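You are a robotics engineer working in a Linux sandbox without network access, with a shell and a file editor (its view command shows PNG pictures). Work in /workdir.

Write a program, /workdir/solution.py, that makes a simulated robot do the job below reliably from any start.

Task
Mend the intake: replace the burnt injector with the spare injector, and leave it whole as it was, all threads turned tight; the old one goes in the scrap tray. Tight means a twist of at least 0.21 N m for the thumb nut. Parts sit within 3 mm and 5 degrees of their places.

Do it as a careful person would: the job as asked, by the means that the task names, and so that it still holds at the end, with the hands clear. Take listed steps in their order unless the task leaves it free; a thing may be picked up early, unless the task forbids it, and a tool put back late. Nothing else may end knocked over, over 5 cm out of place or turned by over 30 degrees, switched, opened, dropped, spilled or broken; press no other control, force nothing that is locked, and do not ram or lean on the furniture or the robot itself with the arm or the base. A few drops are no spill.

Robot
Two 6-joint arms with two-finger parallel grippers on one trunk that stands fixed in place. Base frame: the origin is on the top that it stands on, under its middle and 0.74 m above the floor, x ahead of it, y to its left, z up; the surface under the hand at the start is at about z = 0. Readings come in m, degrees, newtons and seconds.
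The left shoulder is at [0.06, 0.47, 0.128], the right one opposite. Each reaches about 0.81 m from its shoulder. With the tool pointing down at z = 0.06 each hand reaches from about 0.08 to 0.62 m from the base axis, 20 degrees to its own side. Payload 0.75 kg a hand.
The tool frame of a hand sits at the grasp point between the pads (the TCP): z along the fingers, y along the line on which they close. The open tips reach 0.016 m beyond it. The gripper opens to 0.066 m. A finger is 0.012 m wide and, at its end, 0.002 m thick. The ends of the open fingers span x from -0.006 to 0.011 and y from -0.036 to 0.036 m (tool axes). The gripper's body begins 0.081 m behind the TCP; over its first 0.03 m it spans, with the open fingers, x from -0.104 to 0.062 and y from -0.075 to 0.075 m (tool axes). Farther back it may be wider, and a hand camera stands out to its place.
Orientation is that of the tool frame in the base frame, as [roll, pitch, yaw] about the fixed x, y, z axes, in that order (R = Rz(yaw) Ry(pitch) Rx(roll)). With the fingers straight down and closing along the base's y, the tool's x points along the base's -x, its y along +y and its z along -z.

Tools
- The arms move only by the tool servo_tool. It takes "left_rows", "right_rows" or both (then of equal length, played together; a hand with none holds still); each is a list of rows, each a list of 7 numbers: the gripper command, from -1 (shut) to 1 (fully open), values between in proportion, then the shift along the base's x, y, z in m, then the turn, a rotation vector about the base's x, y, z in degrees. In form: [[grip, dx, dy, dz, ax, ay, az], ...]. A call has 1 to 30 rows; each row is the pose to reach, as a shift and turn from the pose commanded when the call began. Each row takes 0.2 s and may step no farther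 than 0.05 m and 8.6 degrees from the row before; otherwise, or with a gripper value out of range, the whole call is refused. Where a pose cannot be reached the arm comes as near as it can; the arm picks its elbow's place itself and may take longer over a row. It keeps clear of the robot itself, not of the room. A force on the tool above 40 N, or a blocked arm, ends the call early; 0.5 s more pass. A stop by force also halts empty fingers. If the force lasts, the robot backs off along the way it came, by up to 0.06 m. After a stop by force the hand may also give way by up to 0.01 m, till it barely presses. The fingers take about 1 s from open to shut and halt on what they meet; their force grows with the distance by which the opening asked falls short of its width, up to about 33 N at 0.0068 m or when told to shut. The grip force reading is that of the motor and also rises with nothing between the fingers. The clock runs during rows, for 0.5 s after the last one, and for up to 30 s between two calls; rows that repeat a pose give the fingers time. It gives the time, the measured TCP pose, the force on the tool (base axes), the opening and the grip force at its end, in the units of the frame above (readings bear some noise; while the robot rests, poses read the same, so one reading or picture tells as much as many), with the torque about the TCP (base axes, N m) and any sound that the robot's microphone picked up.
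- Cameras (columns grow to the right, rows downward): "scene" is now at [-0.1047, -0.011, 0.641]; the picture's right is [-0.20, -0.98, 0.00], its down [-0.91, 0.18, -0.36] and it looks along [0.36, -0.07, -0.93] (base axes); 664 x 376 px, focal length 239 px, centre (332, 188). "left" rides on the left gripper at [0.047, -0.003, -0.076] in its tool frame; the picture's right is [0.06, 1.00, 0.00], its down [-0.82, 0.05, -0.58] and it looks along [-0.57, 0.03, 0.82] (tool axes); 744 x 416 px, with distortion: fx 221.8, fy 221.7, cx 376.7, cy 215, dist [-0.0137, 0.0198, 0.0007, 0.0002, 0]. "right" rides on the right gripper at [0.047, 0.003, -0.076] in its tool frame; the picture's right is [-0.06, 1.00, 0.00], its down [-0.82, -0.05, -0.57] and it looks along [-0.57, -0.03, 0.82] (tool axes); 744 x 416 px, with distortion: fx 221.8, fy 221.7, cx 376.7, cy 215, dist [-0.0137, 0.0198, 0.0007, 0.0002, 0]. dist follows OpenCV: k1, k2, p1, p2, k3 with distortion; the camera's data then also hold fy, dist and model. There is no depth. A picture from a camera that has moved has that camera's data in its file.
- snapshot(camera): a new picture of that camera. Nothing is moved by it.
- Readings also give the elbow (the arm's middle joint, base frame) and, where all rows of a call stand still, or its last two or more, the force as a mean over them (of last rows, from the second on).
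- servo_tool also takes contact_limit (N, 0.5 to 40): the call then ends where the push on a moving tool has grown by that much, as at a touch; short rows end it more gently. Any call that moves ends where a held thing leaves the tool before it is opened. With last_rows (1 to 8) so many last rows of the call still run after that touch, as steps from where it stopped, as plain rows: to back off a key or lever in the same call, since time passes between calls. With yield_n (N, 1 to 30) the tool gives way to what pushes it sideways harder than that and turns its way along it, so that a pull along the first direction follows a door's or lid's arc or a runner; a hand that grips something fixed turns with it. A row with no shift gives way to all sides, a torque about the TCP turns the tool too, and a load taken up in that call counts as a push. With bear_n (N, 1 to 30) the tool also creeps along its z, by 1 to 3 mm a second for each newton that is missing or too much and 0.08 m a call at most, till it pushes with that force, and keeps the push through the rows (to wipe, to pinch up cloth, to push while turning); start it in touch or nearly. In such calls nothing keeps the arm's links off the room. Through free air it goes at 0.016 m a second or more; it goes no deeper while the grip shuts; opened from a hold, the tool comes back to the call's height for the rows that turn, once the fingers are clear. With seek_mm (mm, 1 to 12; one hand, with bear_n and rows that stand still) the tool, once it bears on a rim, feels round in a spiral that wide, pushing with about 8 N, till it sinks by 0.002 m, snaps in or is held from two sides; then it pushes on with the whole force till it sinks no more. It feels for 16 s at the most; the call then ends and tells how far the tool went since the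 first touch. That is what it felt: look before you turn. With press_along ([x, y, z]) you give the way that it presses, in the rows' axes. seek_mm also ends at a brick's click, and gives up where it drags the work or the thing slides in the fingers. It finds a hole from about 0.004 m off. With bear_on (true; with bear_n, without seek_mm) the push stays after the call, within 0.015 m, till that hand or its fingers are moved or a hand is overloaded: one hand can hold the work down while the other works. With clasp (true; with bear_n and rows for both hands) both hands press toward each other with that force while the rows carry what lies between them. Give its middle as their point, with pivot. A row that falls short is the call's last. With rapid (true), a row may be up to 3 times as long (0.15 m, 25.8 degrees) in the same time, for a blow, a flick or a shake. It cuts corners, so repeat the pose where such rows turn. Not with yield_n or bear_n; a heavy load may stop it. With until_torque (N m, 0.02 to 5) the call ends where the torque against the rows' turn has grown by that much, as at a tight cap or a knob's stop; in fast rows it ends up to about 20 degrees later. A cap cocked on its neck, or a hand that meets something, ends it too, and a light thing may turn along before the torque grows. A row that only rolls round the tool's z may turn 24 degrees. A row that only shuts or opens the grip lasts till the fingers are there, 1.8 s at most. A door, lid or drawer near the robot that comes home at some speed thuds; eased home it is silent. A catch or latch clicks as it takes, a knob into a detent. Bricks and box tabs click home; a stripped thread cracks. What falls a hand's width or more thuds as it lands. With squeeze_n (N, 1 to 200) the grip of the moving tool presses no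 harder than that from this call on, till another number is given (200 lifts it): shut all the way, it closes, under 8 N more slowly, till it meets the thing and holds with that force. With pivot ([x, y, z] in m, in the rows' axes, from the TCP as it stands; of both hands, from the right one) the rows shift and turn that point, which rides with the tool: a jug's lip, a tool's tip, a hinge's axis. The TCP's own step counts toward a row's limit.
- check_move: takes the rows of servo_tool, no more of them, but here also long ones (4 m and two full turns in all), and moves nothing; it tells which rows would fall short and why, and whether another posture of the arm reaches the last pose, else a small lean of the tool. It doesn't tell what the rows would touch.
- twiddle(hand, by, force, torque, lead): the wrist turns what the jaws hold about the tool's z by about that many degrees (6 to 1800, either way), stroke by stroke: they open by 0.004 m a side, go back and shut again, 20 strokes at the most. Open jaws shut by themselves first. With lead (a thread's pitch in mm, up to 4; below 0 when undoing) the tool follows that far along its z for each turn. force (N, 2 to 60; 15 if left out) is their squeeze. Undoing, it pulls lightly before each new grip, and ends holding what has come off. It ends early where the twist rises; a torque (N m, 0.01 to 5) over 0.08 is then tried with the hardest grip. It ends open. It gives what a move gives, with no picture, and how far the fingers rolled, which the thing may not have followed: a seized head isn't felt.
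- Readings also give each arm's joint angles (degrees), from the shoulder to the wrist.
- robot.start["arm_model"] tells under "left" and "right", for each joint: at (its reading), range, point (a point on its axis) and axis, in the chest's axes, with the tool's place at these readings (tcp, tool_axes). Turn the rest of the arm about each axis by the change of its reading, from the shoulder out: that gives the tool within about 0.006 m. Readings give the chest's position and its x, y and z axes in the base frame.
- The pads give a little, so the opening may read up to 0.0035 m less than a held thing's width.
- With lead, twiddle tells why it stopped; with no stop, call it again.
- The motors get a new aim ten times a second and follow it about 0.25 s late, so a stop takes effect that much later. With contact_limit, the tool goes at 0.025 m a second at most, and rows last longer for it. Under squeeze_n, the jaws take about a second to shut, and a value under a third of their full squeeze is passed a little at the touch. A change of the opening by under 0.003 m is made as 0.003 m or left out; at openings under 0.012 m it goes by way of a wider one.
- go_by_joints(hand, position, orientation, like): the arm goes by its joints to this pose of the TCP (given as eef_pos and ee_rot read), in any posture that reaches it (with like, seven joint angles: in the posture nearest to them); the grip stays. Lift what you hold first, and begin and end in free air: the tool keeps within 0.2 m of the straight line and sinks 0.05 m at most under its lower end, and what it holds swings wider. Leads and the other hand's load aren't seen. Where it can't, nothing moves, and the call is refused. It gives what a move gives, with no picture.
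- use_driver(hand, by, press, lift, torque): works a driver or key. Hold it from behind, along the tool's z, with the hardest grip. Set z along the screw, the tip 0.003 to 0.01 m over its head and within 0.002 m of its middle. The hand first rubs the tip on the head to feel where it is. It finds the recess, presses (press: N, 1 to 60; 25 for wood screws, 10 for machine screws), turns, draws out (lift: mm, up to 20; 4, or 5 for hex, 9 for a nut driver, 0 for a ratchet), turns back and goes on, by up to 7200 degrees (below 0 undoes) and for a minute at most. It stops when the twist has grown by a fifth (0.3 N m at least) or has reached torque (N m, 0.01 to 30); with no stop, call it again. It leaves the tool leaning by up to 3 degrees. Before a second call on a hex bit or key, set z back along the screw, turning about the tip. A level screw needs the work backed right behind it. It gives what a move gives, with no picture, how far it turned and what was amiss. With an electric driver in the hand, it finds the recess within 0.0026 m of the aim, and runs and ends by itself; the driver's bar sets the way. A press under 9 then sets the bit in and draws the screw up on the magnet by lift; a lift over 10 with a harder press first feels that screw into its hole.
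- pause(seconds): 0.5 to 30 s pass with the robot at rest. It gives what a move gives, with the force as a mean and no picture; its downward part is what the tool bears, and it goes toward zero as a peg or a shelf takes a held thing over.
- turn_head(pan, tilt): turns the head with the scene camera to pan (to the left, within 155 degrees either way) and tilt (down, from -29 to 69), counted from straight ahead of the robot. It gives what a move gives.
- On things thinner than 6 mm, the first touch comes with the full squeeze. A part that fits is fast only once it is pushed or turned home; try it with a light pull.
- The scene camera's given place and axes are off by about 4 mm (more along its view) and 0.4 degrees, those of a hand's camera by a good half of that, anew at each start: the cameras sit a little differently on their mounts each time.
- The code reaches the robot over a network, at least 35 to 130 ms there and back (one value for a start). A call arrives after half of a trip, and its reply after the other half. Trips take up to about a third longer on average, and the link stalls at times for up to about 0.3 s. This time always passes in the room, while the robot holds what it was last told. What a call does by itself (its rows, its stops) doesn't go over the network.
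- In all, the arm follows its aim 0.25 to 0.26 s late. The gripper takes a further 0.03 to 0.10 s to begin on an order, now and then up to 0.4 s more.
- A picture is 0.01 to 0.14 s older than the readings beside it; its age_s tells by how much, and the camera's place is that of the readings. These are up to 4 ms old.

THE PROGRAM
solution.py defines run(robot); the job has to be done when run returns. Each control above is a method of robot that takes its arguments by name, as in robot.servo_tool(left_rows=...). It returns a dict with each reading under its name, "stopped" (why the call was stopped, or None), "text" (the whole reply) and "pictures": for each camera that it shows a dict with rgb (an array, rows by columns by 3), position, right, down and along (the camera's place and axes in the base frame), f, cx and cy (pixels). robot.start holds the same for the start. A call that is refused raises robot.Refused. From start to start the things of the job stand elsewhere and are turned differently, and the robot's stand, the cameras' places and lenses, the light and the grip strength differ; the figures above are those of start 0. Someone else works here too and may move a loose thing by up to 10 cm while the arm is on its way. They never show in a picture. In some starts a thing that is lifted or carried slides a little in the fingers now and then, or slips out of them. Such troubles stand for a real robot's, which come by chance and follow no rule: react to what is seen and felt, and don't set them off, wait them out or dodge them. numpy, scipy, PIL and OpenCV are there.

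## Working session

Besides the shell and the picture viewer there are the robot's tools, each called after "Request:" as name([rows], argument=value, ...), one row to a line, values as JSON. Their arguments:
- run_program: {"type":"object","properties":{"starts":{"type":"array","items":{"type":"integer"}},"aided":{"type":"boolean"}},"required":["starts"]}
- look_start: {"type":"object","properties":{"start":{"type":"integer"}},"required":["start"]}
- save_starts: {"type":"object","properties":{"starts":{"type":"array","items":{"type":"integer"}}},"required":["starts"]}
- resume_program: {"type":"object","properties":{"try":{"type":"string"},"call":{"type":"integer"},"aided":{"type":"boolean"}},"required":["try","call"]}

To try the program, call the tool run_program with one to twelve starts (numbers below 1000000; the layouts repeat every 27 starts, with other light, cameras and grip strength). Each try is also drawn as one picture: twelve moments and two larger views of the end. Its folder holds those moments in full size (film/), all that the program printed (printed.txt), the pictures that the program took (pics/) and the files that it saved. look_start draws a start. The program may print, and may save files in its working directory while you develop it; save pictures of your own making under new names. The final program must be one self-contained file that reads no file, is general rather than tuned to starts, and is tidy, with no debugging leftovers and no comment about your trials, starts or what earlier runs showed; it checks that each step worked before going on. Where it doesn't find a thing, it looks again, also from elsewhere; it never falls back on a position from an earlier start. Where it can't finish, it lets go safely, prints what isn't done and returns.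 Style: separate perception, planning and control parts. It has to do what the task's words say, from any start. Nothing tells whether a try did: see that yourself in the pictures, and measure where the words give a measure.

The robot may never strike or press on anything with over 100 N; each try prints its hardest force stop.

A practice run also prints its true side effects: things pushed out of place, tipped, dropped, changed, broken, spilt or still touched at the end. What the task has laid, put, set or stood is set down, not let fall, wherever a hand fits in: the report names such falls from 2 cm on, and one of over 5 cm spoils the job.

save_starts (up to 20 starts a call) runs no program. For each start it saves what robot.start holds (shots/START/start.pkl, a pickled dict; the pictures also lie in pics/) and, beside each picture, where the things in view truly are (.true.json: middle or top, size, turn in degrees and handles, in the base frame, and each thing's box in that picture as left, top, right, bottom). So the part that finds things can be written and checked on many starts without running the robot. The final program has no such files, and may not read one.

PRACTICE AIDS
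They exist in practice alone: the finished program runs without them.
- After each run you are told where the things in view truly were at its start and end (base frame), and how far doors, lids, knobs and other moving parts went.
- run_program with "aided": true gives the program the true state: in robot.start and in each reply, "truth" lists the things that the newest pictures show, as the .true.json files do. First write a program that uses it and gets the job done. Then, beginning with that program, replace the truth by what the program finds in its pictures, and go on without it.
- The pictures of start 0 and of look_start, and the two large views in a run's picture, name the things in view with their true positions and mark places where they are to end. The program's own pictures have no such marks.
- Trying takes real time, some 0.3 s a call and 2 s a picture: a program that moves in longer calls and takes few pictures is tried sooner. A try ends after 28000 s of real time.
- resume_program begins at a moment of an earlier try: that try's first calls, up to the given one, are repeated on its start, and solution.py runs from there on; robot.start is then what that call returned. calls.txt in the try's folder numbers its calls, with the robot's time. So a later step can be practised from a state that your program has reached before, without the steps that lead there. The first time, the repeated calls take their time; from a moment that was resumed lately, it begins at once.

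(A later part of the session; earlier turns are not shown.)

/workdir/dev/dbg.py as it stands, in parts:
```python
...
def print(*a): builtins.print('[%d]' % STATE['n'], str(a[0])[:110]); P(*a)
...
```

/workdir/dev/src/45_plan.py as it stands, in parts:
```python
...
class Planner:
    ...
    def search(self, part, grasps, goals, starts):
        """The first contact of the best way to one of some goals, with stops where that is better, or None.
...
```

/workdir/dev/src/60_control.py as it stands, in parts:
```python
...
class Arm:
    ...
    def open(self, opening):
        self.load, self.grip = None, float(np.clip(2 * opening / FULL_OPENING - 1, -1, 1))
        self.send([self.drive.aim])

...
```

```bash
cd /workdir/dev; cat src/45_plan.py; cat dbg.py
```

```text
# ======================================================================================
# Planning, part 2: room to move
# ======================================================================================

AMPLE = 0.02
TRAVEL_MARGIN = 0.012
GRAZE = 3.5 * MM


def skin(shapes, spacing):
    """Points spread over the surfaces of some shapes."""
    found = []
    for shape in shapes:
        steps = [np.linspace(low, high, 2 + int((high - low) / spacing))
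                 for low, high in zip(shape.corners.min(0), shape.corners.max(0))]
        grid = np.stack(np.meshgrid(*steps), -1).reshape(-1, 3)
        points = np.vstack([grid[np.abs(shape.distance(grid)) < 0.6 * spacing], shape.corners])
        for _ in range(4):
            gap = shape.distance(points)
            slope = np.column_stack([shape.distance(points + 1e-6 * axis) - gap for axis in np.eye(3)])
            points = points - gap[:, None] * unit(slope)
        found.append(points)
    return np.vstack(found)


FINGER_SKIN = skin(FINGERS[1], 6 * MM)
FINGER_MARGINS = np.interp(FINGER_SKIN[:, 2], (-0.06, 0.01), (4 * MM, 1 * MM))
PALM_SKIN, PALM_CORNERS = skin(PALM, 10 * MM), Body(PALM, np.eye(4)).corners
PALM_MARGIN = 7 * MM


def finger_points(opening):
    return np.vstack([(FINGER_SKIN + opening / 2 * Y) * [1, side, 1] for side in (-1, 1)])


def rooms(hand, joints, opening, solids, load=None):
    """The room, beyond their margins, that fingers and load, palm and links each have to the bench and each solid."""
    tool, (links, radii) = hand.tool(joints), hand.linkage.spheres(joints)
    carried = load.corners if load else np.zeros((0, 3))
    points = np.vstack([links, apply(tool, np.vstack([PALM_SKIN, finger_points(opening), carried]))])
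    margins = np.r_[radii, np.full(len(PALM_SKIN), PALM_MARGIN), FINGER_MARGINS, FINGER_MARGINS, np.zeros(len(carried))]
    gaps = np.vstack([points[:, 2], np.full((len(solids), len(points)), np.inf)])
    for gap, body in zip(gaps[1:], solids):
        local, corners = apply(inverse(body.frame), points), np.vstack([shape.corners for shape in body.shapes])
        near = np.maximum(corners.min(0) - local, local - corners.max(0)).max(1) < margins + AMPLE
        if near.any():
            gap[near] = body.distance(points[near])
    return np.minimum(AMPLE, np.minimum.reduceat(gaps - margins, [0, len(links), len(links) + len(PALM_SKIN)], axis=1))


def reach(hand, tools):
    """The joints for some poses; nan where they aren't well within the arm's limits."""
    joints = hand.joints_for(tools)
    low = np.maximum(hand.linkage.limits[:, 0] + 6, [-135, -99, hand.linkage.crook + 20, -130, 18, -180])
    high = np.minimum(hand.linkage.limits[:, 1] - 6, [135, 99, 151, 130, 180, 180])
    return np.where(np.all((low < joints) & (joints < high), axis=-1, keepdims=True), joints, np.nan)


def home(waist=0.0):
    """The joints with the hand drawn in and held high."""
    return np.array([waist, -17.0, 80.0, 0.0, 117.0, 0.0])


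def raised(hand, joints, height):
    """The joints with the tool lifted to a height, and drawn in as far as that needs; nan if none do."""
    tool = hand.tool(joints)
    if tool[2, 3] >= height:
        return joints
    inward = unit((hand.linkage.shoulder - tool[:3, 3]) * [1, 1, 0])
    options = reach(hand, np.array([shifted(tool, (height - tool[2, 3]) * Z + way * inward)
                                    for way in np.arange(0, 0.2, 0.02)]))
    return next((found for found in options if np.abs(found - joints).max() < 90), joints * np.nan)


def ways(hand, start, goal):
    """Lists of joints that lead from start to goal, the low and plain ones first."""
    ends, found = np.array([hand.tool(start), hand.tool(goal)]), []
    for height in np.arange(min(*ends[:, 2, 3], 0.38), 0.40, 0.025):
        first, last = raised(hand, start, height), raised(hand, goal, height)
        found += [(height, [first, last]), (height + 0.25, [first, home(first[0]), home(last[0]), last])]
    random = np.random.default_rng(0)
    for spread in np.linspace(0.04, 0.25, 200):
        corners = shifted(ends, spread * random.uniform((-1, -1, 0), 1, (2, 3)))
        if np.abs(reach(hand, corners) - [start, goal]).max() < 90:
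            found.append((corners[:, 2, 3].max() + spread + 0.03, reach(hand, corners)))
    return [[start, *way, goal] for _, way in sorted(found, key=lambda option: option[0]) if in_reach(way)]


def route(hand, start, goal, opening, solids, load):
    """The best way through joint space that keeps its distance, as a list of joints; None if all touch."""
    def room(joints):
        return rooms(hand, joints, opening, solids, load)

    def steps(way):
        fine = np.vstack([np.linspace(a, b, 2 + int(norm((b - a) * [1, 1, 1, 0.5, 0.5, 0.25]) / 2.0))[1:]
                          for a, b in zip(way, way[1:])])
        return itertools.chain(*(fine[first::8] for first in (4, 0, 2, 6, 1, 3, 5, 7)))

    ends = np.minimum(room(start), room(goal))
    wanted, needed = np.minimum(ends, TRAVEL_MARGIN) - 1.5 * MM, np.minimum(ends - 3 * MM, 0)
    best, least = None, np.inf
    for way in ways(hand, start, goal):
        lack = 0.0
        for there in map(room, steps(way)):
            lack = max(lack, (wanted - there).max()) if np.all(there > needed) else np.inf
            if lack >= least:
                break
        if lack < least:
            best, least = way[1:], lack
        if least == 0:
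            break
    return best


# ======================================================================================
# Planning, part 3: what it costs to take or leave a part
# ======================================================================================

HOVER = 0.055
LIFT = 0.02
FINGER_ROOM, LEAST_FINGER_ROOM = 0.013, 0.007
MOST_LEAN = 65.0


@dataclass(eq=False)
class Grasp:
    """A hand's tool pose in the frame of a part, and the width between its pads."""
    hand: str
    frame: np.ndarray
    width: float
    cost: float = 0.0
    can_fit: bool = True


@dataclass(eq=False)
class Spot:
    """A pose to take a part from or let it go in, on a thing or on the bench; it goes in from so far above."""
    local: np.ndarray
    on: Thing = None
    entry: float = 0.0
    cost: float = 0.0
    is_seat: bool = False
    tumbles_to: np.ndarray = None

    @property
    def frame(self):
        return self.local if self.on is None else self.on.frame @ self.local

    @property
    def outcome(self):
        return Spot(self.frame if self.tumbles_to is None else self.tumbles_to)


@dataclass
class Contact:
    """A grasp at a spot, and how wide the fingers open there."""
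    grasp: Grasp
    spot: Spot
    opening: float


def pinches(part, hands):
    """All ways to pinch a part in which the fingers touch it nowhere but at their pads; near misses cost more."""
    body, found = Body(part.shapes, np.eye(4)), []
    for grip in part.grips:
        shut, parted = (finger_points(grip.width + room) for room in (0, LEAST_FINGER_ROOM))
        slips = np.multiply.outer((0, -3 * MM, 3 * MM), grip.frame[:3, 2])
        for (spin, cost), tilt in itertools.product(grip.spins.items(), range(-180, 180, 15)):
            frame = grip.frame @ pose(axes=about_z(spin) @ about_y(tilt) @ DOWN) @ pose(-PAD)
            clear = [body.distance(apply(frame, shut) + slip).min() > -0.7 * MM for slip in slips]
            if clear[0] and body.distance(apply(frame, parted)).min() > 1.8 * MM:
                found += [Grasp(hand, frame, grip.width, cost + 3 * (not all(clear)), grip.can_fit) for hand in hands]
    return found


class Efforts:
    """A table of what it costs to use each of some grasps at each of some spots.

    It is filled in from the arms' postures; the room round the hand is checked entry by entry, on demand.
    """

    def __init__(self, planner, grasps, spots, solids):
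        self.hands, self.grasps, self.spots, self.solids = planner.hands, grasps, spots, solids
        self.costs, self.openings = np.full((len(grasps), len(spots)), np.inf, np.float32), {}
        self.grasp_frames = np.array([grasp.frame for grasp in grasps])
        self.grasp_costs = np.array([grasp.cost for grasp in grasps], np.float32)
        self.spot_frames = np.reshape([spot.frame for spot in spots], (-1, 4, 4))
        self.rises = np.array([spot.entry + LIFT for spot in spots])
        seats, spot_costs = np.array([spot.is_seat for spot in spots], bool), np.array([spot.cost for spot in spots])
        possible = self.grasp_frames[:, :3, 2] @ self.spot_frames[:, 2, :3].T < -np.cos(np.radians(MOST_LEAN))
        possible &= np.logical_or.outer([grasp.can_fit for grasp in grasps], ~seats)
        for name, now in planner.postures().items():
            g, s = np.nonzero(possible & np.array([[grasp.hand == name] for grasp in grasps]))
            tools = self.spot_frames[s] @ self.grasp_frames[g]
            clear = (tools[:, 2] @ np.c_[PALM_CORNERS, np.ones(len(PALM_CORNERS))].T).min(1) > PALM_MARGIN
            g, s, tools = g[clear], s[clear], tools[clear]
            costs = spot_costs[s] + (lean(tools) / 15 + (lean(tools) / 35) ** 2) * (1 + seats[s])
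            costs += self.strain(self.postures(name, g, s), now)
            for failed in planner.failures[name]:
                alike = np.sum(tools[:, :3, :3] * failed[:3, :3], axis=(1, 2)) > 1 + 2 * np.cos(np.radians(20))
                costs += 4.0 * (alike & (np.linalg.norm(tools[:, :3, 3] - failed[:3, 3], axis=1) < 0.02))
            self.costs[g, s] = np.where(np.isnan(costs), np.inf, costs)

    def postures(self, hand, g, s):
        """The joints at the spot, on the way there, and with the part lifted."""
        tools = self.spot_frames[s] @ self.grasp_frames[g]
        lifted = shifted(tools, np.multiply.outer(self.rises[s], Z))
        return reach(self.hands[hand], np.array([tools, backed(tools, HOVER / 2), backed(tools, HOVER), lifted]))

    @staticmethod
    def strain(postures, now):
        """A cost that grows with the way to go and toward the arm's limits; nan if the postures don't join up."""
        _, _, elbow, roll, pitch, spin = postures[0].T
        excess = [(80 - elbow) / 25, (elbow - 142) / 6, np.abs(roll) / 60, (38 - pitch) / 8, (np.abs(spin) - 130) / 25,
                  np.abs(postures[0] - now).sum(1) / 400]
        return np.where(np.abs(postures - postures[0]).max(axis=(0, 2)) < 45, np.maximum(excess, 0).sum(0), np.nan)

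    def check(self, g, s):
        """Add the cost of tight room to an entry; True if that was known already or adds nothing."""
        if (g, s) in self.openings:
            return True
        grasp, extra = self.grasps[g], np.inf
        postures = self.postures(grasp.hand, g, s)
        self.openings[g, s] = None
        for finger_room, cost in ((FINGER_ROOM, 0.0), (LEAST_FINGER_ROOM, 1.5)):
            opening = grasp.width + finger_room
            gaps = (rooms(self.hands[grasp.hand], joints, opening, self.solids).min() for joints in postures)
            gaps = list(itertools.takewhile(lambda gap: gap > -GRAZE, gaps)) if cost < extra else []
            if len(gaps) == len(postures):
                cost += np.interp(min(gaps), (-GRAZE, -0.2 * MM, 0, 4 * MM), (30, 12, 1, 0))
                extra, self.openings[g, s] = min((extra, self.openings[g, s]), (cost, opening))
        self.costs[g, s] += extra
        return extra == 0

    def contact(self, g, s):
        return Contact(self.grasps[g], self.spots[s], self.openings[g, s])


def cheapest_chain(in_hand, leaves, releases, retakes):
    """The cheapest way to a goal, given what it costs to have each grasp in hand and to take it anew at a stop.

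    Returns its cost, and the entries of the tables that it uses, as (table, grasp, spot).
    """
    remaining = [leaves.costs.min(1)]
    for _ in range(3 if releases.spots else 0):
        onward = (retakes.costs + (retakes.grasp_costs + remaining[-1])[:, None]).min(0)
        remaining.append((releases.costs + onward).min(1))
    totals = in_hand + np.array(remaining)
    (stops, g), chain = np.unravel_index(totals.argmin(), totals.shape), []
    for later in remaining[:stops][::-1]:
        onward = retakes.costs + (retakes.grasp_costs + later)[:, None]
        s = np.argmin(releases.costs[g] + onward.min(0))
        chain.append((releases, g, s))
        g = onward[:, s].argmin()
        chain.append((retakes, g, s))
    return totals.min(), [*chain, (leaves, g, leaves.costs[g].argmin())]


# ======================================================================================
# Planning, part 4: which hand takes a part how, and where it goes
# ======================================================================================

NUT_HOLD = 0.034


@dataclass
class Strokes:
    """The hand that turns the nut, and how far its last joint is free to turn either way."""
    hand: str
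    tight_end: float
    loose_end: float


class Planner:
    """Chooses hands, grasps, spots and viewpoints for the scene as it is believed to be."""

    AWKWARD = 6.0
    PATIENCE = 4000

    def __init__(self, scene, hands, postures):
        self.scene, self.hands, self.postures = scene, hands, postures
        self.grasps = {part: pinches(part, hands) for part in scene.parts}
        self.failures = {hand: [] for hand in hands}

    def avoid(self, hand, tool):
        """Prefer other ways from now on to a pose at which a hand has failed."""
        self.failures[hand].append(tool)

    def has_room(self, hand, tool, opening):
        """Whether a hand can still go to a pose that has moved since it was planned."""
        joints = self.hands[hand].joints_for(tool)
        return in_reach(joints) and rooms(self.hands[hand], joints, opening, self.scene.solids()).min() > -GRAZE

    def seat_spots(self, part):
        rise = THREAD_LENGTH if part is self.scene.nut else 0.0
        return [Spot(shifted(part.seat, rise * Z) @ yaw, self.scene.intake, part.entry - rise, is_seat=True)
                for yaw in yaws(30 if part.round else 360)]

    def tray_spots(self, part):
        rests = [shifted(rest, -apply(rest, part.shapes[0].middle) * [1, 1, 0]) for rest in part.rests]
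        return [Spot(pose((x, 0, TRAY_FLOOR)) @ yaw @ rest, self.scene.tray, cost=20 * abs(x))
                for x in (0, -0.02, 0.02) for yaw in yaws(30) for rest in rests]

    def open_places(self, part, spacing):
        """Places on the bench with their costs, the best first: near the intake, and well away from tall things."""
        scene, chosen = self.scene, []
        places, solids = np.reshape(scene.free_places, (-1, 3)), scene.solids(part)
        room, headroom = (np.min([body.distance(places + height * Z) for body in bodies], axis=0)
                          for bodies, height in ((solids, 0.01), (scene.robot, 0.14)))
        costs = 1.0 + 6 * np.linalg.norm(places - scene.intake.frame[:3, 3], axis=1)
        costs += 20 * np.maximum(0.08 - room, 0) + 25 * np.maximum(0.16 - headroom, 0)
        costs += 20 * np.maximum(0.16 - scene.bench.depth(places), 0)
        if scene.leaflet.frame is not None:
            ways = np.linspace(scene.intake.frame[:3, 3], places, 12).reshape(-1, 3) + 0.1 * Z
            costs += 40 * np.maximum(0.08 - scene.leaflet.solid.distance(ways), 0).reshape(12, -1).mean(0)
        for k in np.argsort(costs):
            if room[k] > 0.05 and all(norm(places[k] - place) > spacing for place, _ in chosen):
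                chosen.append((places[k], costs[k]))
        return chosen

    def parking_spots(self, part, turn=(0, 0, 0)):
        """Spots on the bench for a part that is upright, or turned from that."""
        touching = tipped(part.shapes, turn)
        return [Spot(pose(place) @ yaw @ touching, cost=cost)
                for place, cost in self.open_places(part, 0.05) for yaw in yaws(45)]

    def stops(self, part):
        """Spots to let a part go at, any way up, to take it anew."""
        spots = []
        for (place, cost), yaw in itertools.product(self.open_places(part, 0.11)[:10], yaws(45)):
            there = pose(place) @ yaw
            spots += [Spot(there @ rest, cost=cost + (rest[2, 2] < 0.9)) for rest in part.rests]
            spots += [Spot(there @ start, cost=cost + 4, tumbles_to=there @ end) for start, end in part.tumbles]
        return spots

    def search(self, part, grasps, goals, starts):
        """The first contact of the best way to one of some goals, with stops where that is better, or None.

        Without spots to start from, the part is in the first of the grasps already.
        """
        def table(spots):
            return Efforts(self, grasps, spots, self.scene.solids(part))

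        takes, leaves, (least, contact) = table(starts), table(goals), (np.inf, None)
        in_hand = np.r_[0.0, np.full(len(grasps) - 1, np.inf)]
        for with_stops in (False, True):
            stops = self.stops(part) if with_stops else []
            releases, retakes = table(stops), table([stop.outcome for stop in stops])
            for _ in range(self.PATIENCE):
                cost, chain = cheapest_chain(takes.costs.min(1) + takes.grasp_costs if starts else in_hand,
                                             leaves, releases, retakes)
                if cost >= least:
                    break
                if starts:
                    chain.insert(0, (takes, chain[0][1], takes.costs[chain[0][1]].argmin()))
                if all(efforts.check(g, s) for efforts, g, s in chain):
                    least, contact = cost, chain[0][0].contact(*chain[0][1:])
            if least < self.AWKWARD + min(goal.cost for goal in goals):
                break
        return contact

    def take(self, part, goals):
        """How to take a part on its way to one of some goals, or else to the open bench; None if no hand can."""
        turn = rotation_vector(part.frame)
        frame = shifted(part.frame, max(0.0, tipped(part.shapes, turn)[2, 3] - part.frame[2, 3]) * Z)
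        levelled = frame @ upright((0, 0, 0), heading(frame[2]) + 90)
        poses = [levelled @ yaw for yaw in yaws(30)] if part.round else [frame]
        starts = [Spot(there, entry=part.entry) for there in poses]
        return (self.search(part, self.grasps[part], goals, starts)
                or self.search(part, self.grasps[part], self.parking_spots(part, turn), starts))

    def leave(self, part, goals, held):
        """Where to let go of a held part on its way to one of some goals, or else on the open bench; or None."""
        grasps = [replace(held, cost=np.inf), *self.grasps[part]]
        turn = rotation_vector(self.hands[held.hand].tool(self.postures()[held.hand]) @ inverse(held.frame))
        return (self.search(part, grasps, goals, [])
                or self.search(part, grasps, self.stops(part) + self.parking_spots(part, turn), []))

    def nut_tool(self, hand, spin):
        """The tool's pose round the nut on its stud, with the last joint at that angle; nan beyond reach."""
        place = np.r_[self.scene.seat_of(self.scene.nut)[:2, 3], self.scene.nut.frame[2, 3] + NUT_HOLD]
        return self.hands[hand].tool(np.r_[self.hands[hand].joints_for(pose(place, DOWN))[:5], spin])

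    def strokes(self):
        """The best hand and range to turn the nut with, or None."""
        nut, options, spins = self.scene.nut, [], np.arange(-160, 161, 16)
        for name, hand in self.hands.items():
            grasps = [Grasp(name, self.nut_tool(name, spin), nut.grips[0].width) for spin in spins]
            efforts = Efforts(self, grasps, [Spot(np.eye(4))], self.scene.solids(nut))
            for g in np.flatnonzero(efforts.costs < np.inf):
                efforts.check(g, 0)
            for free, run in itertools.groupby(range(len(spins)), key=lambda g: efforts.costs[g, 0] < np.inf):
                run = list(run)
                if free and len(run) > 4:
                    ends = sorted(spins[[run[0], run[-1]]], key=lambda spin: -hand.linkage.side * spin)
                    options.append((efforts.costs[run].min() - 0.15 * len(run), Strokes(name, *ends)))
        return min(options, key=lambda option: option[0], default=(0, None))[1]

    def lookouts(self, place, distance, hands, load=None):
        """Hands and joints that point the fingers at a place from free air, the easiest first."""
        options, solids, now = [], self.scene.solids(), self.postures()
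        for name, yaw, slant, extra in itertools.product(hands, range(0, 360, 45), (0, 20, 40), (0, 0.04, 0.1)):
            hand = self.hands[name]
            outward = unit((place - hand.linkage.shoulder) * [1, 1, 0])
            tool = backed(pose(place, rotation(slant * np.cross(outward, Z)) @ about_z(yaw) @ DOWN), distance + extra)
            joints = reach(hand, tool)
            if in_reach(joints):
                options.append((slant / 15 + 50 * extra + np.abs(joints - now[name]).sum() / 150, name, joints))
        for _, name, joints in sorted(options, key=lambda option: option[0]):
            if rooms(self.hands[name], joints, FULL_OPENING, solids, load).min() > 0.018:
                yield name, joints


# ---- development harness (not part of the final program)
import pickle, time, functools, traceback
np.set_printoptions(suppress=True, linewidth=220, precision=1)
LOG = []; STATE = dict(t0=time.process_time(), m=None, truth={}, n=0, t=0.)
import builtins
_F = []
def _f():
    if not _F: _F.append(open('dbg.txt', 'w'))
    return _F[0]
def P(*a): builtins.print('[%3d %4.0f]' % (STATE['n'], STATE['t']), *a, file=_f(), flush=True)
def print(*a): builtins.print('[%d]' % STATE['n'], str(a[0])[:110]); P(*a)
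def tr(name):
    t = STATE['truth'].get(name)
    return '' if t is None else 'TRUE %s y%s t%s' % (np.array(t.get('centre', t.get('top'))) * 1000, t['yaw'], t.get('tilt'))
def fr(f): return 'None' if f is None else '%s y%.1f t%.1f' % (f[:3, 3] * 1000, heading(f[:, 0]), angle_between(f[:3, 2], Z))
def hook(cls, name):
    def deco(fn):
        old = getattr(cls, name); setattr(cls, name, lambda self, *a, **k: fn(old, self, *a, **k))
    return deco
LAST = []
_fit = fit
def fit(*a, **k):
    m = _fit(*a, **k); LAST.append(m); return m
def shares():
    s = ' '.join('%.2f/%d' % (m.share, m.count) for m in LAST); LAST.clear(); return s
def keep(view, tag):
    m = STATE['m']; sc = m.scene
    LOG.append(dict(tag='%d %s' % (STATE['n'], tag), rgb=view.rgb, frame=view.frame, focal=view.focal, centre=view.centre, lens=view.lens,
                    things={t.name: t.frame for t in [sc.intake, sc.tray, sc.leaflet, *sc.parts]}, truth=dict(STATE['truth']),
                    tool=m.arm and m.arm.tool, opening=m.arm and m.arm.opening, load=m.arm and m.arm.load and m.arm.load.frame))
@hook(HandEstimate, 'observe')
def _(old, self, view, *a):
    LAST.clear(); before = self.tool(self.joints); r = old(self, view, *a); s, t = difference(self.tool(self.joints), before)
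    P('  look#%d' % len(LOG), shares(), r, s * 1000, t); return r
@hook(Explorer, 'look')
def _(old, self, *a, **k):
    v = old(self, *a, **k); keep(v, self.arm.hand); return v
@hook(Explorer, 'overview')
def _(old, self, pan):
    v = old(self, pan); keep(v, 'head%d' % pan); return v
@hook(Scene, 'find')
def _(old, self, view, thing, *a):
    LAST.clear(); r = old(self, view, thing, *a); P('  find#%d' % (len(LOG) - 1), thing.name, round(r, 2), 'x%d' % len(view), fr(thing.frame), LAST.clear() or '', tr(thing.name.replace('scrap tray', 'intake scrap'))); return r
@hook(Scene, 'track')
def _(old, self, view, thing, *a):
    n = len(LAST); r = old(self, view, thing, *a); P('  track', thing.name, round(r, 2), fr(thing.frame), ' '.join('%.2f/%d' % (m.share, m.count) for m in LAST[n:]), tr(thing.name)); return r
@hook(Scene, 'track_in_hand')
def _(old, self, view, tool, load):
    LAST.clear(); b = load.frame; r = old(self, view, tool, load); s, t = difference(load.frame, b)
    name = next(p.name for p in self.parts if p.shapes is load.shapes)
    P('  inhand', r, shares(), s * 1000, t, fr(tool @ load.frame), tr(name)); return r
@hook(Planner, 'take')
def _(old, self, part, goals):
    t0 = time.process_time(); c = old(self, part, goals); g = c and c.grasp; T = c and c.spot.frame @ g.frame
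    P('TRANSFER', part.name, g and (g.hand, 'lean %.0f' % lean(T), 'yaw %.0f' % heading(-T[:, 0]), round(g.width, 4), round(c.opening - g.width, 4), round(g.cost, 1)), '%.1fs' % (time.process_time() - t0)); return c
@hook(Planner, 'leave')
def _(old, self, part, goals, held):
    t0 = time.process_time(); c = old(self, part, goals, held); s = c and c.spot
    P('SPOT', s and fr(s.frame), s and 'lean %.0f' % lean(s.frame @ held.frame), '' if s in goals else 'STOPOVER', 'TUMBLE' if s and s.tumbles_to is not None else '', '%.1fs' % (time.process_time() - t0)); return c
@hook(Planner, 'strokes')
def _(old, self):
    s = old(self); P('STROKES', s); return s
@hook(Arm, 'press_down')
def _(old, self, goal, *a):
    e0 = difference(self.tool, goal)[0] * 1000; r = old(self, goal, *a); P('  press', r, 'from', e0, 'to', difference(self.tool, goal)[0] * 1000, 'F', self.read('wrist_force')); return r
@hook(Arm, 'settle')
def _(old, self, goal, *a, **k):
    STATE['errs'] = [difference(self.tool, goal)[0] * 1000]; STATE['goal'] = goal; r = old(self, goal, *a, **k); P('  settle', *STATE['errs']); STATE['goal'] = None; return r
@hook(Arm, 'line')
def _(old, self, *a, **k):
    r = old(self, *a, **k)
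    if STATE.get('goal') is not None: STATE['errs'].append(difference(self.tool, STATE['goal'])[0] * 1000)
    return r
@hook(Arm, 'shut')
def _(old, self, *a):
    r = old(self, *a); P('  shut', r, round(self.opening * 1000, 1), self.read('finger_force'), self.tool[:3, 3] * 1000); return r
@hook(Mechanic, 'turn_nut')
def _(old, self, *a, **k):
    r = old(self, *a, **k); P('  turn', r, 'j7 %.0f rise %.1f' % (self.arm.joints[5], self.nut_rise() * 1000), 'F', self.arm.read('wrist_force'), 'Tz', self.arm.read('torque')[2], tr('thumb nut')); return r
@hook(Mechanic, 'nut_is_free')
def _(old, self):
    r = old(self); P('  free', r); return r
@hook(Mechanic, '__init__')
def _(old, self, robot):
    old(self, robot); STATE['m'] = self
class Spy:
    def __init__(self, robot): self._r = robot; self.start = robot.start; self.Refused = robot.Refused
    def __getattr__(self, name):
        f = getattr(self._r, name)
        def call(**k):
            if MISCHIEF: k = MISCHIEF(self, name, k) or k
            r = f(**k); STATE['n'] += 1; STATE['t'] = r.get('time_s', STATE['t'])
            for t in r.get('truth', []): STATE['truth'][t['name']] = t
            if r.get('stopped'): P('  STOP', r['stopped'][:90])
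            extra = [l for l in r.get('text', '').split('\n') if 'sound' in l or 'heard' in l or 'short' in l]
            if extra: P('  TEXT', extra)
            return r
        return call
MISCHIEF = None
_run = run
def run(robot):
    try: _run(Spy(robot))
    except Exception: builtins.print(traceback.format_exc()[-700:]); P(traceback.format_exc())
    finally:
        pickle.dump(LOG, open('log.pkl', 'wb')); P('cpu %.0f s, looks %d' % (time.process_time() - STATE['t0'], len(LOG)))
```

```bash
cd /workdir; ls runs | tail -40 | tr '\n' ' '; echo; for d in runs/03[0-3]_* runs/02[6-9]_*; do f=$(ls $d/dbg.txt $d/*/dbg.txt 2>/dev/null | head -1); [ -n "$f" ] && { echo -n "$(basename $d): "; grep -E "find#[0-4] " $f | grep -E "x1" | head -14 | awk '{s=""; for(i=1;i<=NF;i++) if($i ~ /find#/){n=substr($i,6); name=$(i+1); for(j=i+1;j<=NF;j++) if($j=="x1"){m=$(j-1)}; printf "%s%s:%s ", substr(name,1,2), n, m}}'; echo; }; done
```

```text
028_start91 028_start94 029_start0 030_start73 030_start78 030_start79 030_start80 030_start81 030_start82 030_start85 030_start86 030_start87 030_start88 030_start89 030_start90 031_start0 032_start108 032_start109 032_start110 032_start111 032_start113 032_start114 032_start116 032_start118 032_start121 032_start122 032_start131 032_start132 033_start135 033_start136 033_start137 033_start138 033_start140 033_start142 033_start144 033_start145 033_start147 033_start148 033_start152 033_start158 
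030_start73: sc0:0.79 in0:0.64 le0:0.91 sp0:0.62 sp2:0.62 
030_start78: sc0:0.95 in0:0.54 le0:0.93 sp0:0.57 in1:0.67 sp1:0.0 sp2:0.64 sp4:0.62 
030_start79: sc0:0.96 in0:0.66 le0:0.96 sp0:0.72 sp2:0.79 
030_start80: sc0:0.78 in0:0.66 le0:0.96 sp0:0.74 sp2:0.66 
030_start81: sc0:0.94 in0:0.62 le0:0.7 sp0:0.72 sp2:0.66 
030_start82: sc0:0.8 in0:0.64 le0:0.91 sp0:0.69 sp2:0.68 
030_start85: sc0:0.76 in0:0.59 le0:0.66 sp0:0.68 in1:0.0 in2:0.69 sp4:0.78 
030_start86: sc0:0.96 in0:0.5 le0:0.83 sp0:0.59 in1:0.0 sp1:0.6 in2:0.0 in3:0.0 in4:0.73 
030_start87: sc0:0.82 in0:0.63 le0:0.81 sp0:0.54 sp1:0.69 sp3:0.71 
030_start88: sc0:0.88 in0:0.67 le0:0.74 sp0:0.71 sp2:0.67 
030_start89: sc0:0.84 in0:0.65 le0:0.78 sp0:0.81 sp2:0.54 sp4:0.65 
030_start90: sc0:0.79 in0:0.6 le0:0.73 sp0:0.66 in1:0.71 sp3:0.62 
032_start108: sc0:0.92 in0:0.64 le0:0.91 sp0:0.73 sp2:0.61 
032_start109: sc0:0.83 in0:0.59 le0:0.86 sp0:0.66 in1:0.64 sp3:0.72 
032_start110: sc0:0.79 in0:0.62 le0:0.65 sp0:0.0 sp1:0.38 sp2:0.72 sp4:0.7 
032_start111: sc0:0.87 in0:0.64 le0:0.86 sp0:0.36 sp1:0.54 sp2:0.0 sp3:0.0 sp4:0.0 
032_start113: sc0:0.92 in0:0.53 le0:0.82 sp0:0.63 in1:0.7 sp3:0.67 
032_start114: sc0:0.8 in0:0.6 le0:0.97 sp0:0.72 in1:0.74 sp3:0.68 
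032_start116: sc0:0.92 in0:0.62 le0:0.73 sp0:0.73 sp2:0.55 sp4:0.7 
032_start118: sc0:0.77 in0:0.64 le0:0.7 sp0:0.67 sp2:0.67 
032_start121: sc0:0.78 in0:0.6 le0:0.0 sp0:0.77 in1:0.65 le1:0.57 le2:0.59 le3:0.0 le4:0.0 
032_start122: sc0:0.78 in0:0.64 le0:0.94 sp0:0.0 sp1:0.53 sp2:0.71 sp4:0.53 
032_start131: sc0:0.95 in0:0.6 le0:0.92 sp0:0.77 sp2:0.72 sp3:0.0 sp4:0.0 
032_start132: sc0:0.97 in0:0.6 le0:0.7 sp0:0.48 sp1:0.61 sp3:0.58 sp4:0.74 
033_start135: sc0:0.76 in0:0.56 le0:0.0 sp0:0.73 in1:0.67 le1:0.56 le2:0.7 sp4:0.65 
033_start136: sc0:0.76 in0:0.59 le0:0.81 sp0:0.71 in1:0.64 sp3:0.0 sp4:0.62 
033_start137: sc0:0.94 in0:0.67 le0:0.68 sp0:0.34 sp1:0.36 sp2:0.71 sp4:0.71 
033_start138: sc0:0.95 in0:0.62 le0:0.9 sp0:0.35 sp1:0.57 sp2:0.0 sp3:0.0 sp4:0.0 
033_start140: sc0:0.93 in0:0.48 le0:0.7 sp0:0.6 in1:0.0 sp1:0.65 in2:0.0 in3:0.0 in4:0.59 
033_start142: sc0:0.88 in0:0.66 le0:0.8 sp0:0.65 sp2:0.69 
033_start144: sc0:0.75 in0:0.61 le0:0.9 sp0:0.67 sp2:0.64 
033_start145: sc0:0.8 in0:0.63 le0:0.97 sp0:0.74 sp2:0.65 
033_start147: sc0:0.77 in0:0.63 le0:0.85 sp0:0.7 sp2:0.69 
033_start148: sc0:0.83 in0:0.65 le0:0.0 sp0:0.88 le1:0.76 sp3:0.61 
033_start152: sc0:0.88 in0:0.67 le0:0.0 sp0:0.78 le1:0.92 sp3:0.61 
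033_start158: sc0:0.96 in0:0.65 le0:0.85 sp0:0.81 sp2:0.6 sp3:0.67 sp4:0.0 
026_start12: 
026_start23: 
026_start25: 
026_start26: 
026_start30: 
026_start32: 
026_start34: 
026_start37: 
026_start40: 
026_start41: 
026_start49: 
026_start51: 
027_start54: 
027_start55: 
027_start56: 
027_start57: 
027_start59: 
027_start61: 
027_start62: 
027_start63: 
027_start64: 
027_start65: 
027_start69: 
027_start71: 
028_start72: 
028_start73: 
028_start74: 
028_start75: 
028_start76: 
028_start78: 
028_start79: 
028_start83: 
028_start84: 
028_start86: 
028_start91: 
028_start94: 
```

```bash
cd /workdir; cat > /tmp/st.py <<'E'
import glob,re,numpy as np
np.set_printoptions(suppress=True,precision=1,linewidth=200)
rows=[]
for d in sorted(glob.glob('runs/0[23]*')):
    fs=glob.glob(d+'/dbg.txt')+glob.glob(d+'/*/dbg.txt')
    if not fs: continue
    out=[]
    for l in open(fs[0]):
        m=re.search(r'find#(\d) (intake|scrap tray) ([\d.]+) (?:x1 )?\[(.*?)\] y(\S+) t\S+ .*TRUE \[(.*?)\] y(\S+)',l)
        if m and float(m[3])>0:
            p=np.array(m[4].split(),float); t=np.array(m[6].split(),float)
            out.append((int(m[1]),m[2][:2],float(m[3]),p,t,float(m[5]),float(m[7])))
    if out: print(d[5:], ' | '.join('%d %s %.2f %s y%.1f'%(o[0],o[1],o[2],(o[3]-o[4])[:2],(o[5]-o[6]+45)%90-45) for o in out))
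E
python3 /tmp/st.py | tail -70
```

```text
027_start54 0 sc 0.92 [0.2 2.3] y-0.5
027_start55 0 sc 0.80 [3.8 3.4] y-0.1
027_start56 0 sc 0.94 [-2.1  2.9] y0.0
027_start57 0 sc 0.94 [ 1.1 -4.7] y0.1
027_start59 0 sc 0.97 [-0.3  0.7] y0.1
027_start61 0 sc 0.91 [2.9 2.3] y0.1
027_start62 0 sc 0.85 [1.4 6.6] y1.1
027_start63 0 sc 0.81 [-0.3  1. ] y-0.1
027_start64 0 sc 0.81 [-3.4  3.6] y-0.6
027_start65 0 sc 0.82 [-7.8  0.6] y0.8
027_start69 0 sc 0.80 [-0.6  4.1] y0.1
027_start71 0 sc 0.80 [ 0.5 -1.9] y0.1
028_start72 0 sc 0.92 [2.6 0.9] y-0.1
028_start73 0 sc 0.77 [ 3. -4.] y-0.4
028_start74 0 sc 0.95 [ 4.2 -0.8] y-0.3
028_start75 0 sc 0.86 [ 4.8 -0.3] y0.2
028_start76 0 sc 0.79 [-2.4  1.5] y0.3
028_start78 0 sc 0.95 [-2.5  0.7] y0.0
028_start79 0 sc 0.95 [6.2 0.8] y-0.2
028_start83 0 sc 0.84 [ 1.3 -2.2] y0.1
028_start84 0 sc 0.94 [-1.2 -5.1] y0.4
028_start86 0 sc 0.97 [-2.9  0.4] y0.1
028_start91 0 sc 0.84 [7.3 3.3] y0.1
028_start94 0 sc 0.83 [-0.1 -0.6] y-0.7
030_start73 0 sc 0.79 [ 2.9 -3.9] y-0.4
030_start78 0 sc 0.95 [-2.4  0.7] y0.1
030_start79 0 sc 0.96 [6.3 0.9] y-0.5
030_start80 0 sc 0.78 [-4.4  6.1] y-0.2
030_start81 0 sc 0.94 [ 0.2 -4.4] y0.1
030_start82 0 sc 0.80 [-5.1 -2.4] y0.0
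030_start85 0 sc 0.76 [9.7 1.5] y-0.7
030_start86 0 sc 0.96 [-2.9  0.4] y-0.1
030_start87 0 sc 0.82 [-2.5  4.9] y0.2
030_start88 0 sc 0.88 [1. 4.] y-0.1
030_start89 0 sc 0.84 [-4.6 -3.1] y0.3
030_start90 0 sc 0.79 [-3.4 -3.6] y-0.5
032_start108 0 sc 0.92 [8.7 6.5] y0.1
032_start109 0 sc 0.83 [9.4 1.5] y-0.4
032_start110 0 sc 0.79 [-3.1  5.3] y0.1
032_start111 0 sc 0.87 [-10.8  -5.5] y0.0
032_start113 0 sc 0.92 [-2.6 -4.9] y-0.2
032_start114 0 sc 0.80 [-0.1  2.5] y-0.3
032_start116 0 sc 0.92 [-2.9  5.2] y0.2
032_start118 0 sc 0.77 [-6.2  3.3] y-0.3
032_start121 0 sc 0.78 [ 3.3 -7.9] y-0.2
032_start122 0 sc 0.78 [-1.   1.1] y0.2
032_start131 0 sc 0.95 [ 1.8 -0.3] y0.1
032_start132 0 sc 0.97 [ 2.1 -3. ] y-0.6
033_start135 0 sc 0.76 [-3.9  4.8] y-0.3
033_start136 0 sc 0.76 [10.5  3.4] y-0.5
033_start137 0 sc 0.94 [ 0.8 -1.6] y-0.1
033_start138 0 sc 0.95 [8.2 0.2] y-0.1
033_start140 0 sc 0.93 [8.9 5.2] y0.5
033_start142 0 sc 0.88 [5.6 3.2] y-0.5
033_start144 0 sc 0.75 [6.7 6.2] y0.1
033_start145 0 sc 0.80 [-5.2 -5.1] y-0.4
033_start147 0 sc 0.77 [-9.8 -2.3] y0.1
033_start148 0 sc 0.83 [-0.6 -2.2] y-0.5
033_start152 0 sc 0.88 [-0.3 -2.8] y0.5
033_start158 0 sc 0.96 [2.6 1.4] y0.4
```

```bash
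cd /workdir; grep -h "find#. intake" runs/03[0-3]*/dbg.txt | cut -c1-110 | head -70; ls runs/033_start140
```

```text
[  4   10]   find#0 intake 0.64 x1 [122.6  45.   -0.1] y0.0 t0.0  
[  4    7]   find#0 intake 0.54 x1 [117.8 -49.1   0. ] y-0.2 t0.0  
[  6   23]   find#1 intake 0.67 x1 [117.4 -50.3   0. ] y-0.1 t0.0  
[  4    7]   find#0 intake 0.66 x1 [126.1  50.3  -0.1] y0.0 t0.0  
[  4   11]   find#0 intake 0.66 x1 [116.4  55.    0.1] y0.1 t0.0  
[  4   10]   find#0 intake 0.62 x1 [119.8  49.    0.2] y0.1 t0.0  
[  4   11]   find#0 intake 0.64 x1 [114.7  46.7  -0.1] y0.1 t0.0  
[  4    8]   find#0 intake 0.59 x1 [130.7  53.7   0.1] y-0.8 t0.0  
[  6   21]   find#1 intake 0.0 x1 [130.7  53.7   0.1] y-0.8 t0.0  
[  8   28]   find#2 intake 0.69 x1 [130.1  45.4   0.1] y-0.5 t0.0  
[  4    8]   find#0 intake 0.5 x1 [ 379.  -147.9   -0. ] y179.9 t0.0  
[  6   21]   find#1 intake 0.0 x1 [ 379.  -147.9   -0. ] y179.9 t0.0  
[  8   31]   find#2 intake 0.0 x1 [ 379.  -147.9   -0. ] y179.9 t0.0  
[ 10   35]   find#3 intake 0.0 x1 [ 379.  -147.9   -0. ] y179.9 t0.0  
[ 12   44]   find#4 intake 0.73 x1 [ 378.1 -148.5   -0. ] y-179.4 t0.0  
[  4    8]   find#0 intake 0.63 x1 [117.8 -47.3  -0.1] y0.1 t0.0  
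[  4   10]   find#0 intake 0.67 x1 [119.6  50.9  -0.2] y0.2 t0.0  
[  4    8]   find#0 intake 0.65 x1 [115.9  -2.1   0.1] y0.1 t0.0  
[  4    8]   find#0 intake 0.6 x1 [119.   49.1   0.2] y-0.5 t0.0  
[  6   23]   find#1 intake 0.71 x1 [119.2  45.7   0.2] y-0.4 t0.0  
[  4    8]   find#0 intake 0.64 x1 [128.1  56.5   0. ] y0.1 t0.0  
[  4   10]   find#0 intake 0.59 x1 [128.6  51.4   0. ] y0.0 t0.0  
[  6   26]   find#1 intake 0.64 x1 [125.9  57.1   0.1] y-0.1 t0.0  
[  4    6]   find#0 intake 0.62 x1 [115.1 -46.   -0.1] y0.3 t0.0  
[  4    8]   find#0 intake 0.64 x1 [369.2  49.1  -0.1] y179.5 t0.0  
[  4    8]   find#0 intake 0.53 x1 [ 375.3 -152.    -0.1] y-179.8 t0.0  
[  6   24]   find#1 intake 0.7 x1 [ 376.7 -151.5    0. ] y-179.9 t0.0  
[  4    7]   find#0 intake 0.6 x1 [121.6 -48.6   0.1] y-0.3 t0.0  
[  6   24]   find#1 intake 0.74 x1 [118.1 -48.4  -0. ] y-0.3 t0.0  
[  4    9]   find#0 intake 0.62 x1 [118.1   2.1   0. ] y-0.6 t0.0  
[  4    7]   find#0 intake 0.64 x1 [ 23.5 101.9   0.1] y-179.8 t0.0  
[  4    6]   find#0 intake 0.6 x1 [34.3 92.6  0.1] y-179.4 t0.0  
[  6   20]   find#1 intake 0.65 x1 [39.4 97.6  0.1] y-179.6 t0.0  
[  4    8]   find#0 intake 0.64 x1 [119.9 -49.1   0.1] y-0.2 t0.0  
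[  4    6]   find#0 intake 0.6 x1 [121.5  97.2  -0. ] y-0.2 t0.0  
[  4    7]   find#0 intake 0.6 x1 [124.3 -52.5   0.1] y-0.8 t0.0  
[  4    9]   find#0 intake 0.56 x1 [116.5  51.5  -0.1] y-0.4 t0.0  
[  6   21]   find#1 intake 0.67 x1 [114.2  50.9  -0.1] y-0.2 t0.0  
[  4   12]   find#0 intake 0.59 x1 [128.1  57.3   0.2] y0.1 t0.0  
[  6   25]   find#1 intake 0.64 x1 [123.1  57.4   0.2] y0.0 t0.0  
[  4    8]   find#0 intake 0.67 x1 [121.  -51.7   0.1] y-0.2 t0.0  
[  4    9]   find#0 intake 0.62 x1 [387.4  50.1  -0. ] y179.5 t0.0  
[  4    9]   find#0 intake 0.48 x1 [ 392.7 -148.1    0.1] y-179.4 t0.0  
[  6   20]   find#1 intake 0.0 x1 [ 392.7 -148.1    0.1] y-179.4 t0.0  
[  8   27]   find#2 intake 0.0 x1 [ 392.7 -148.1    0.1] y-179.4 t0.0  
[ 10   32]   find#3 intake 0.0 x1 [ 392.7 -148.1    0.1] y-179.4 t0.0  
[ 12   39]   find#4 intake 0.59 x1 [ 359.9 -151.     0. ] y-174.6 t0.0  
[  4   12]   find#0 intake 0.66 x1 [124.6  48.9  -0.1] y-0.0 t0.0  
[  4   13]   find#0 intake 0.61 x1 [129.4  52.3  -0.2] y-0.0 t0.0  
[  4    8]   find#0 intake 0.63 x1 [26.7 97.6 -0.1] y-179.8 t0.0  
[  4   12]   find#0 intake 0.63 x1 [113.3  48.8   0.1] y-0.3 t0.0  
[  4    8]   find#0 intake 0.65 x1 [30.  99.5 -0.1] y-179.9 t0.0  
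[  4   12]   find#0 intake 0.67 x1 [119.6  45.3  -0.1] y0.4 t0.0  
[  4    8]   find#0 intake 0.65 x1 [123.5 101.7   0.1] y-0.1 t0.0  
calls.txt
dbg.txt
film
film.png
log.pkl
pics
printed.txt
solution.py
```

```bash
cd /workdir; for d in runs/0{28,30,32,33}*; do n=$(grep -c "find#. leaflet" $d/dbg.txt); if [ $n -gt 1 ]; then echo $d; grep -h "find#. leaflet" $d/dbg.txt | cut -c1-130; fi; done; for d in runs/032_start{110,111,122} runs/033_start{137,138}; do echo $d;  grep -h "find#. spare" $d/dbg.txt | cut -c1-150; done
```

```text
runs/028_start83
[  4    7]   find#0 leaflet 0.46 [ 391.7 -109.1   -0.1] y-95.8 t0.0 0.54/211 0.23/219 0.63/214 0.21/203 0.27/192 0.29/220 
[  6   24]   find#1 leaflet 0.74 [ 391.5 -113.4   -0.1] y-95.9 t0.0 0.75/210 0.74/217 0.48/235 0.18/213 0.74/213 0.21/200 
runs/028_start91
[  4    7]   find#0 leaflet 0.0 None 0.25/132 0.20/111 0.20/137 0.22/100 0.22/85 0.43/131 
[  6   22]   find#1 leaflet 0.49 [-203.4   88.3    0.1] y87.5 t0.0 0.50/180 0.36/218 0.21/180 0.20/214 0.22/191 0.18/41 
[  8   29]   find#2 leaflet 0.69 [-197.7   73.5   -0.1] y87.3 t0.0 0.71/113 0.13/129 0.19/94 0.32/137 0.00/0 0.24/109 
runs/028_start94
[  4    6]   find#0 leaflet 0.52 [-266.5  160.1   -0. ] y87.4 t0.0 0.58/75 0.32/108 0.22/84 0.23/109 0.25/87 0.32/87 
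[  6   21]   find#1 leaflet 0.74 [-270.6  156.     0.1] y84.5 t0.0 0.74/201 0.25/309 0.19/137 0.40/213 0.74/201 0.37/213 
runs/032_start121
[  4    6]   find#0 leaflet 0.0 x1 None  
[  6   20]   find#1 leaflet 0.57 x1 [-262.7  154.2    0.2] y85.2 t0.0  
[  8   31]   find#2 leaflet 0.59 x1 [-404.8   35.1   -0. ] y177.0 t0.0  
[ 10   38]   find#3 leaflet 0.0 x1 [-404.8   35.1   -0. ] y177.0 t0.0  
[ 12   47]   find#4 leaflet 0.0 x1 [-404.8   35.1   -0. ] y177.0 t0.0  
runs/033_start135
[  4    9]   find#0 leaflet 0.0 x1 None  
[  6   21]   find#1 leaflet 0.56 x1 [338.2  36.4  -0.1] y-90.0 t0.0  
[  8   30]   find#2 leaflet 0.7 x1 [344.7  34.6  -0.4] y-90.7 t0.0  
runs/033_start148
[  4    8]   find#0 leaflet 0.0 x1 None  
[  6   19]   find#1 leaflet 0.76 x1 [-269.5  156.5   -0. ] y84.3 t0.0  
runs/033_start152
[  4   12]   find#0 leaflet 0.0 x1 None  
[  6   26]   find#1 leaflet 0.92 x1 [390.4 -55.9   0.1] y-96.7 t0.0  
runs/032_start110
[  4    6]   find#0 spare injector 0.0 x1 None  TRUE [ 61. 229.  34.] y-28.0 t0
[  6   23]   find#1 spare injector 0.38 x1 [ 88.2 258.1   9.7] y122.1 t90.0  TRUE [ 61. 229.  34.] y-28.0 t0
[  8   27]   find#2 spare injector 0.72 x1 [ 61.6 238.   -0. ] y59.8 t0.0  TRUE [ 61. 229.  34.] y-28.0 t0
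[ 13   41]   find#4 spare injector 0.7 x1 [ 57.7 239.2  -0.2] y62.1 t0.0  TRUE [ 61. 229.  34.] y-28.0 t0
runs/032_start111
[  4    8]   find#0 spare injector 0.36 x1 [513.4 -48.1   9.8] y-117.8 t90.0  TRUE [534. -63.  34.] y57.0 t0
[  6   23]   find#1 spare injector 0.54 x1 [519.  -65.4  -0.1] y137.2 t0.0  TRUE [534. -63.  34.] y57.0 t0
[  8   27]   find#2 spare injector 0.0 x1 [519.  -65.4  -0.1] y137.2 t0.0  TRUE [534. -63.  34.] y57.0 t0
[ 10   33]   find#3 spare injector 0.0 x1 [519.  -65.4  -0.1] y137.2 t0.0  TRUE [534. -63.  34.] y57.0 t0
[ 12   39]   find#4 spare injector 0.0 x1 [519.  -65.4  -0.1] y137.2 t0.0  TRUE [534. -63.  34.] y57.0 t0
[ 17   52]   find#6 spare injector 0.63 x1 [517.5 -62.6  -0.9] y146.6 t0.0  TRUE [534. -63.  34.] y57.0 t0
runs/032_start122
[  4    8]   find#0 spare injector 0.0 x1 None  TRUE [194. 153.  34.] y132.0 t0
[  6   26]   find#1 spare injector 0.53 x1 [190.6 150.   -0. ] y16.4 t0.0  TRUE [194. 153.  34.] y132.0 t0
[  8   31]   find#2 spare injector 0.71 x1 [191.  149.8   0. ] y-138.0 t0.0  TRUE [194. 153.  34.] y132.0 t0
[ 13   44]   find#4 spare injector 0.53 x1 [189.5 148.6  -0.6] y-139.9 t0.0  TRUE [194. 153.  34.] y132.0 t0
[ 15   53]   find#5 spare injector 0.64 x1 [189.7 148.8  -0.1] y-138.3 t0.0  TRUE [194. 153.  34.] y132.0 t0
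runs/033_start137
[  4    8]   find#0 spare injector 0.34 x1 [ 57.8 204.8   9.8] y162.6 t90.0  TRUE [ 61. 229.  34.] y-28.0 t0
[  6   20]   find#1 spare injector 0.36 x1 [102.9 258.9   9.8] y115.3 t90.0  TRUE [ 61. 229.  34.] y-28.0 t0
[  8   24]   find#2 spare injector 0.71 x1 [ 64.5 233.3  -0. ] y57.9 t0.0  TRUE [ 61. 229.  34.] y-28.0 t0
[ 13   37]   find#4 spare injector 0.71 x1 [ 65.5 233.9  -0.2] y62.2 t0.0  TRUE [ 61. 229.  34.] y-28.0 t0
runs/033_start138
[  4    9]   find#0 spare injector 0.35 x1 [600.  -86.7   9.8] y48.2 t90.0  TRUE [534. -63.  34.] y57.0 t0
[  6   21]   find#1 spare injector 0.57 x1 [530.9 -56.5  -0.1] y144.7 t0.0  TRUE [534. -63.  34.] y57.0 t0
[  8   25]   find#2 spare injector 0.0 x1 [530.9 -56.5  -0.1] y144.7 t0.0  TRUE [534. -63.  34.] y57.0 t0
[ 10   30]   find#3 spare injector 0.0 x1 [530.9 -56.5  -0.1] y144.7 t0.0  TRUE [534. -63.  34.] y57.0 t0
[ 12   34]   find#4 spare injector 0.0 x1 [530.9 -56.5  -0.1] y144.7 t0.0  TRUE [534. -63.  34.] y57.0 t0
[ 17   45]   find#6 spare injector 0.65 x1 [535.8 -61.4  -0.8] y147.3 t0.0  TRUE [534. -63.  34.] y57.0 t0
```

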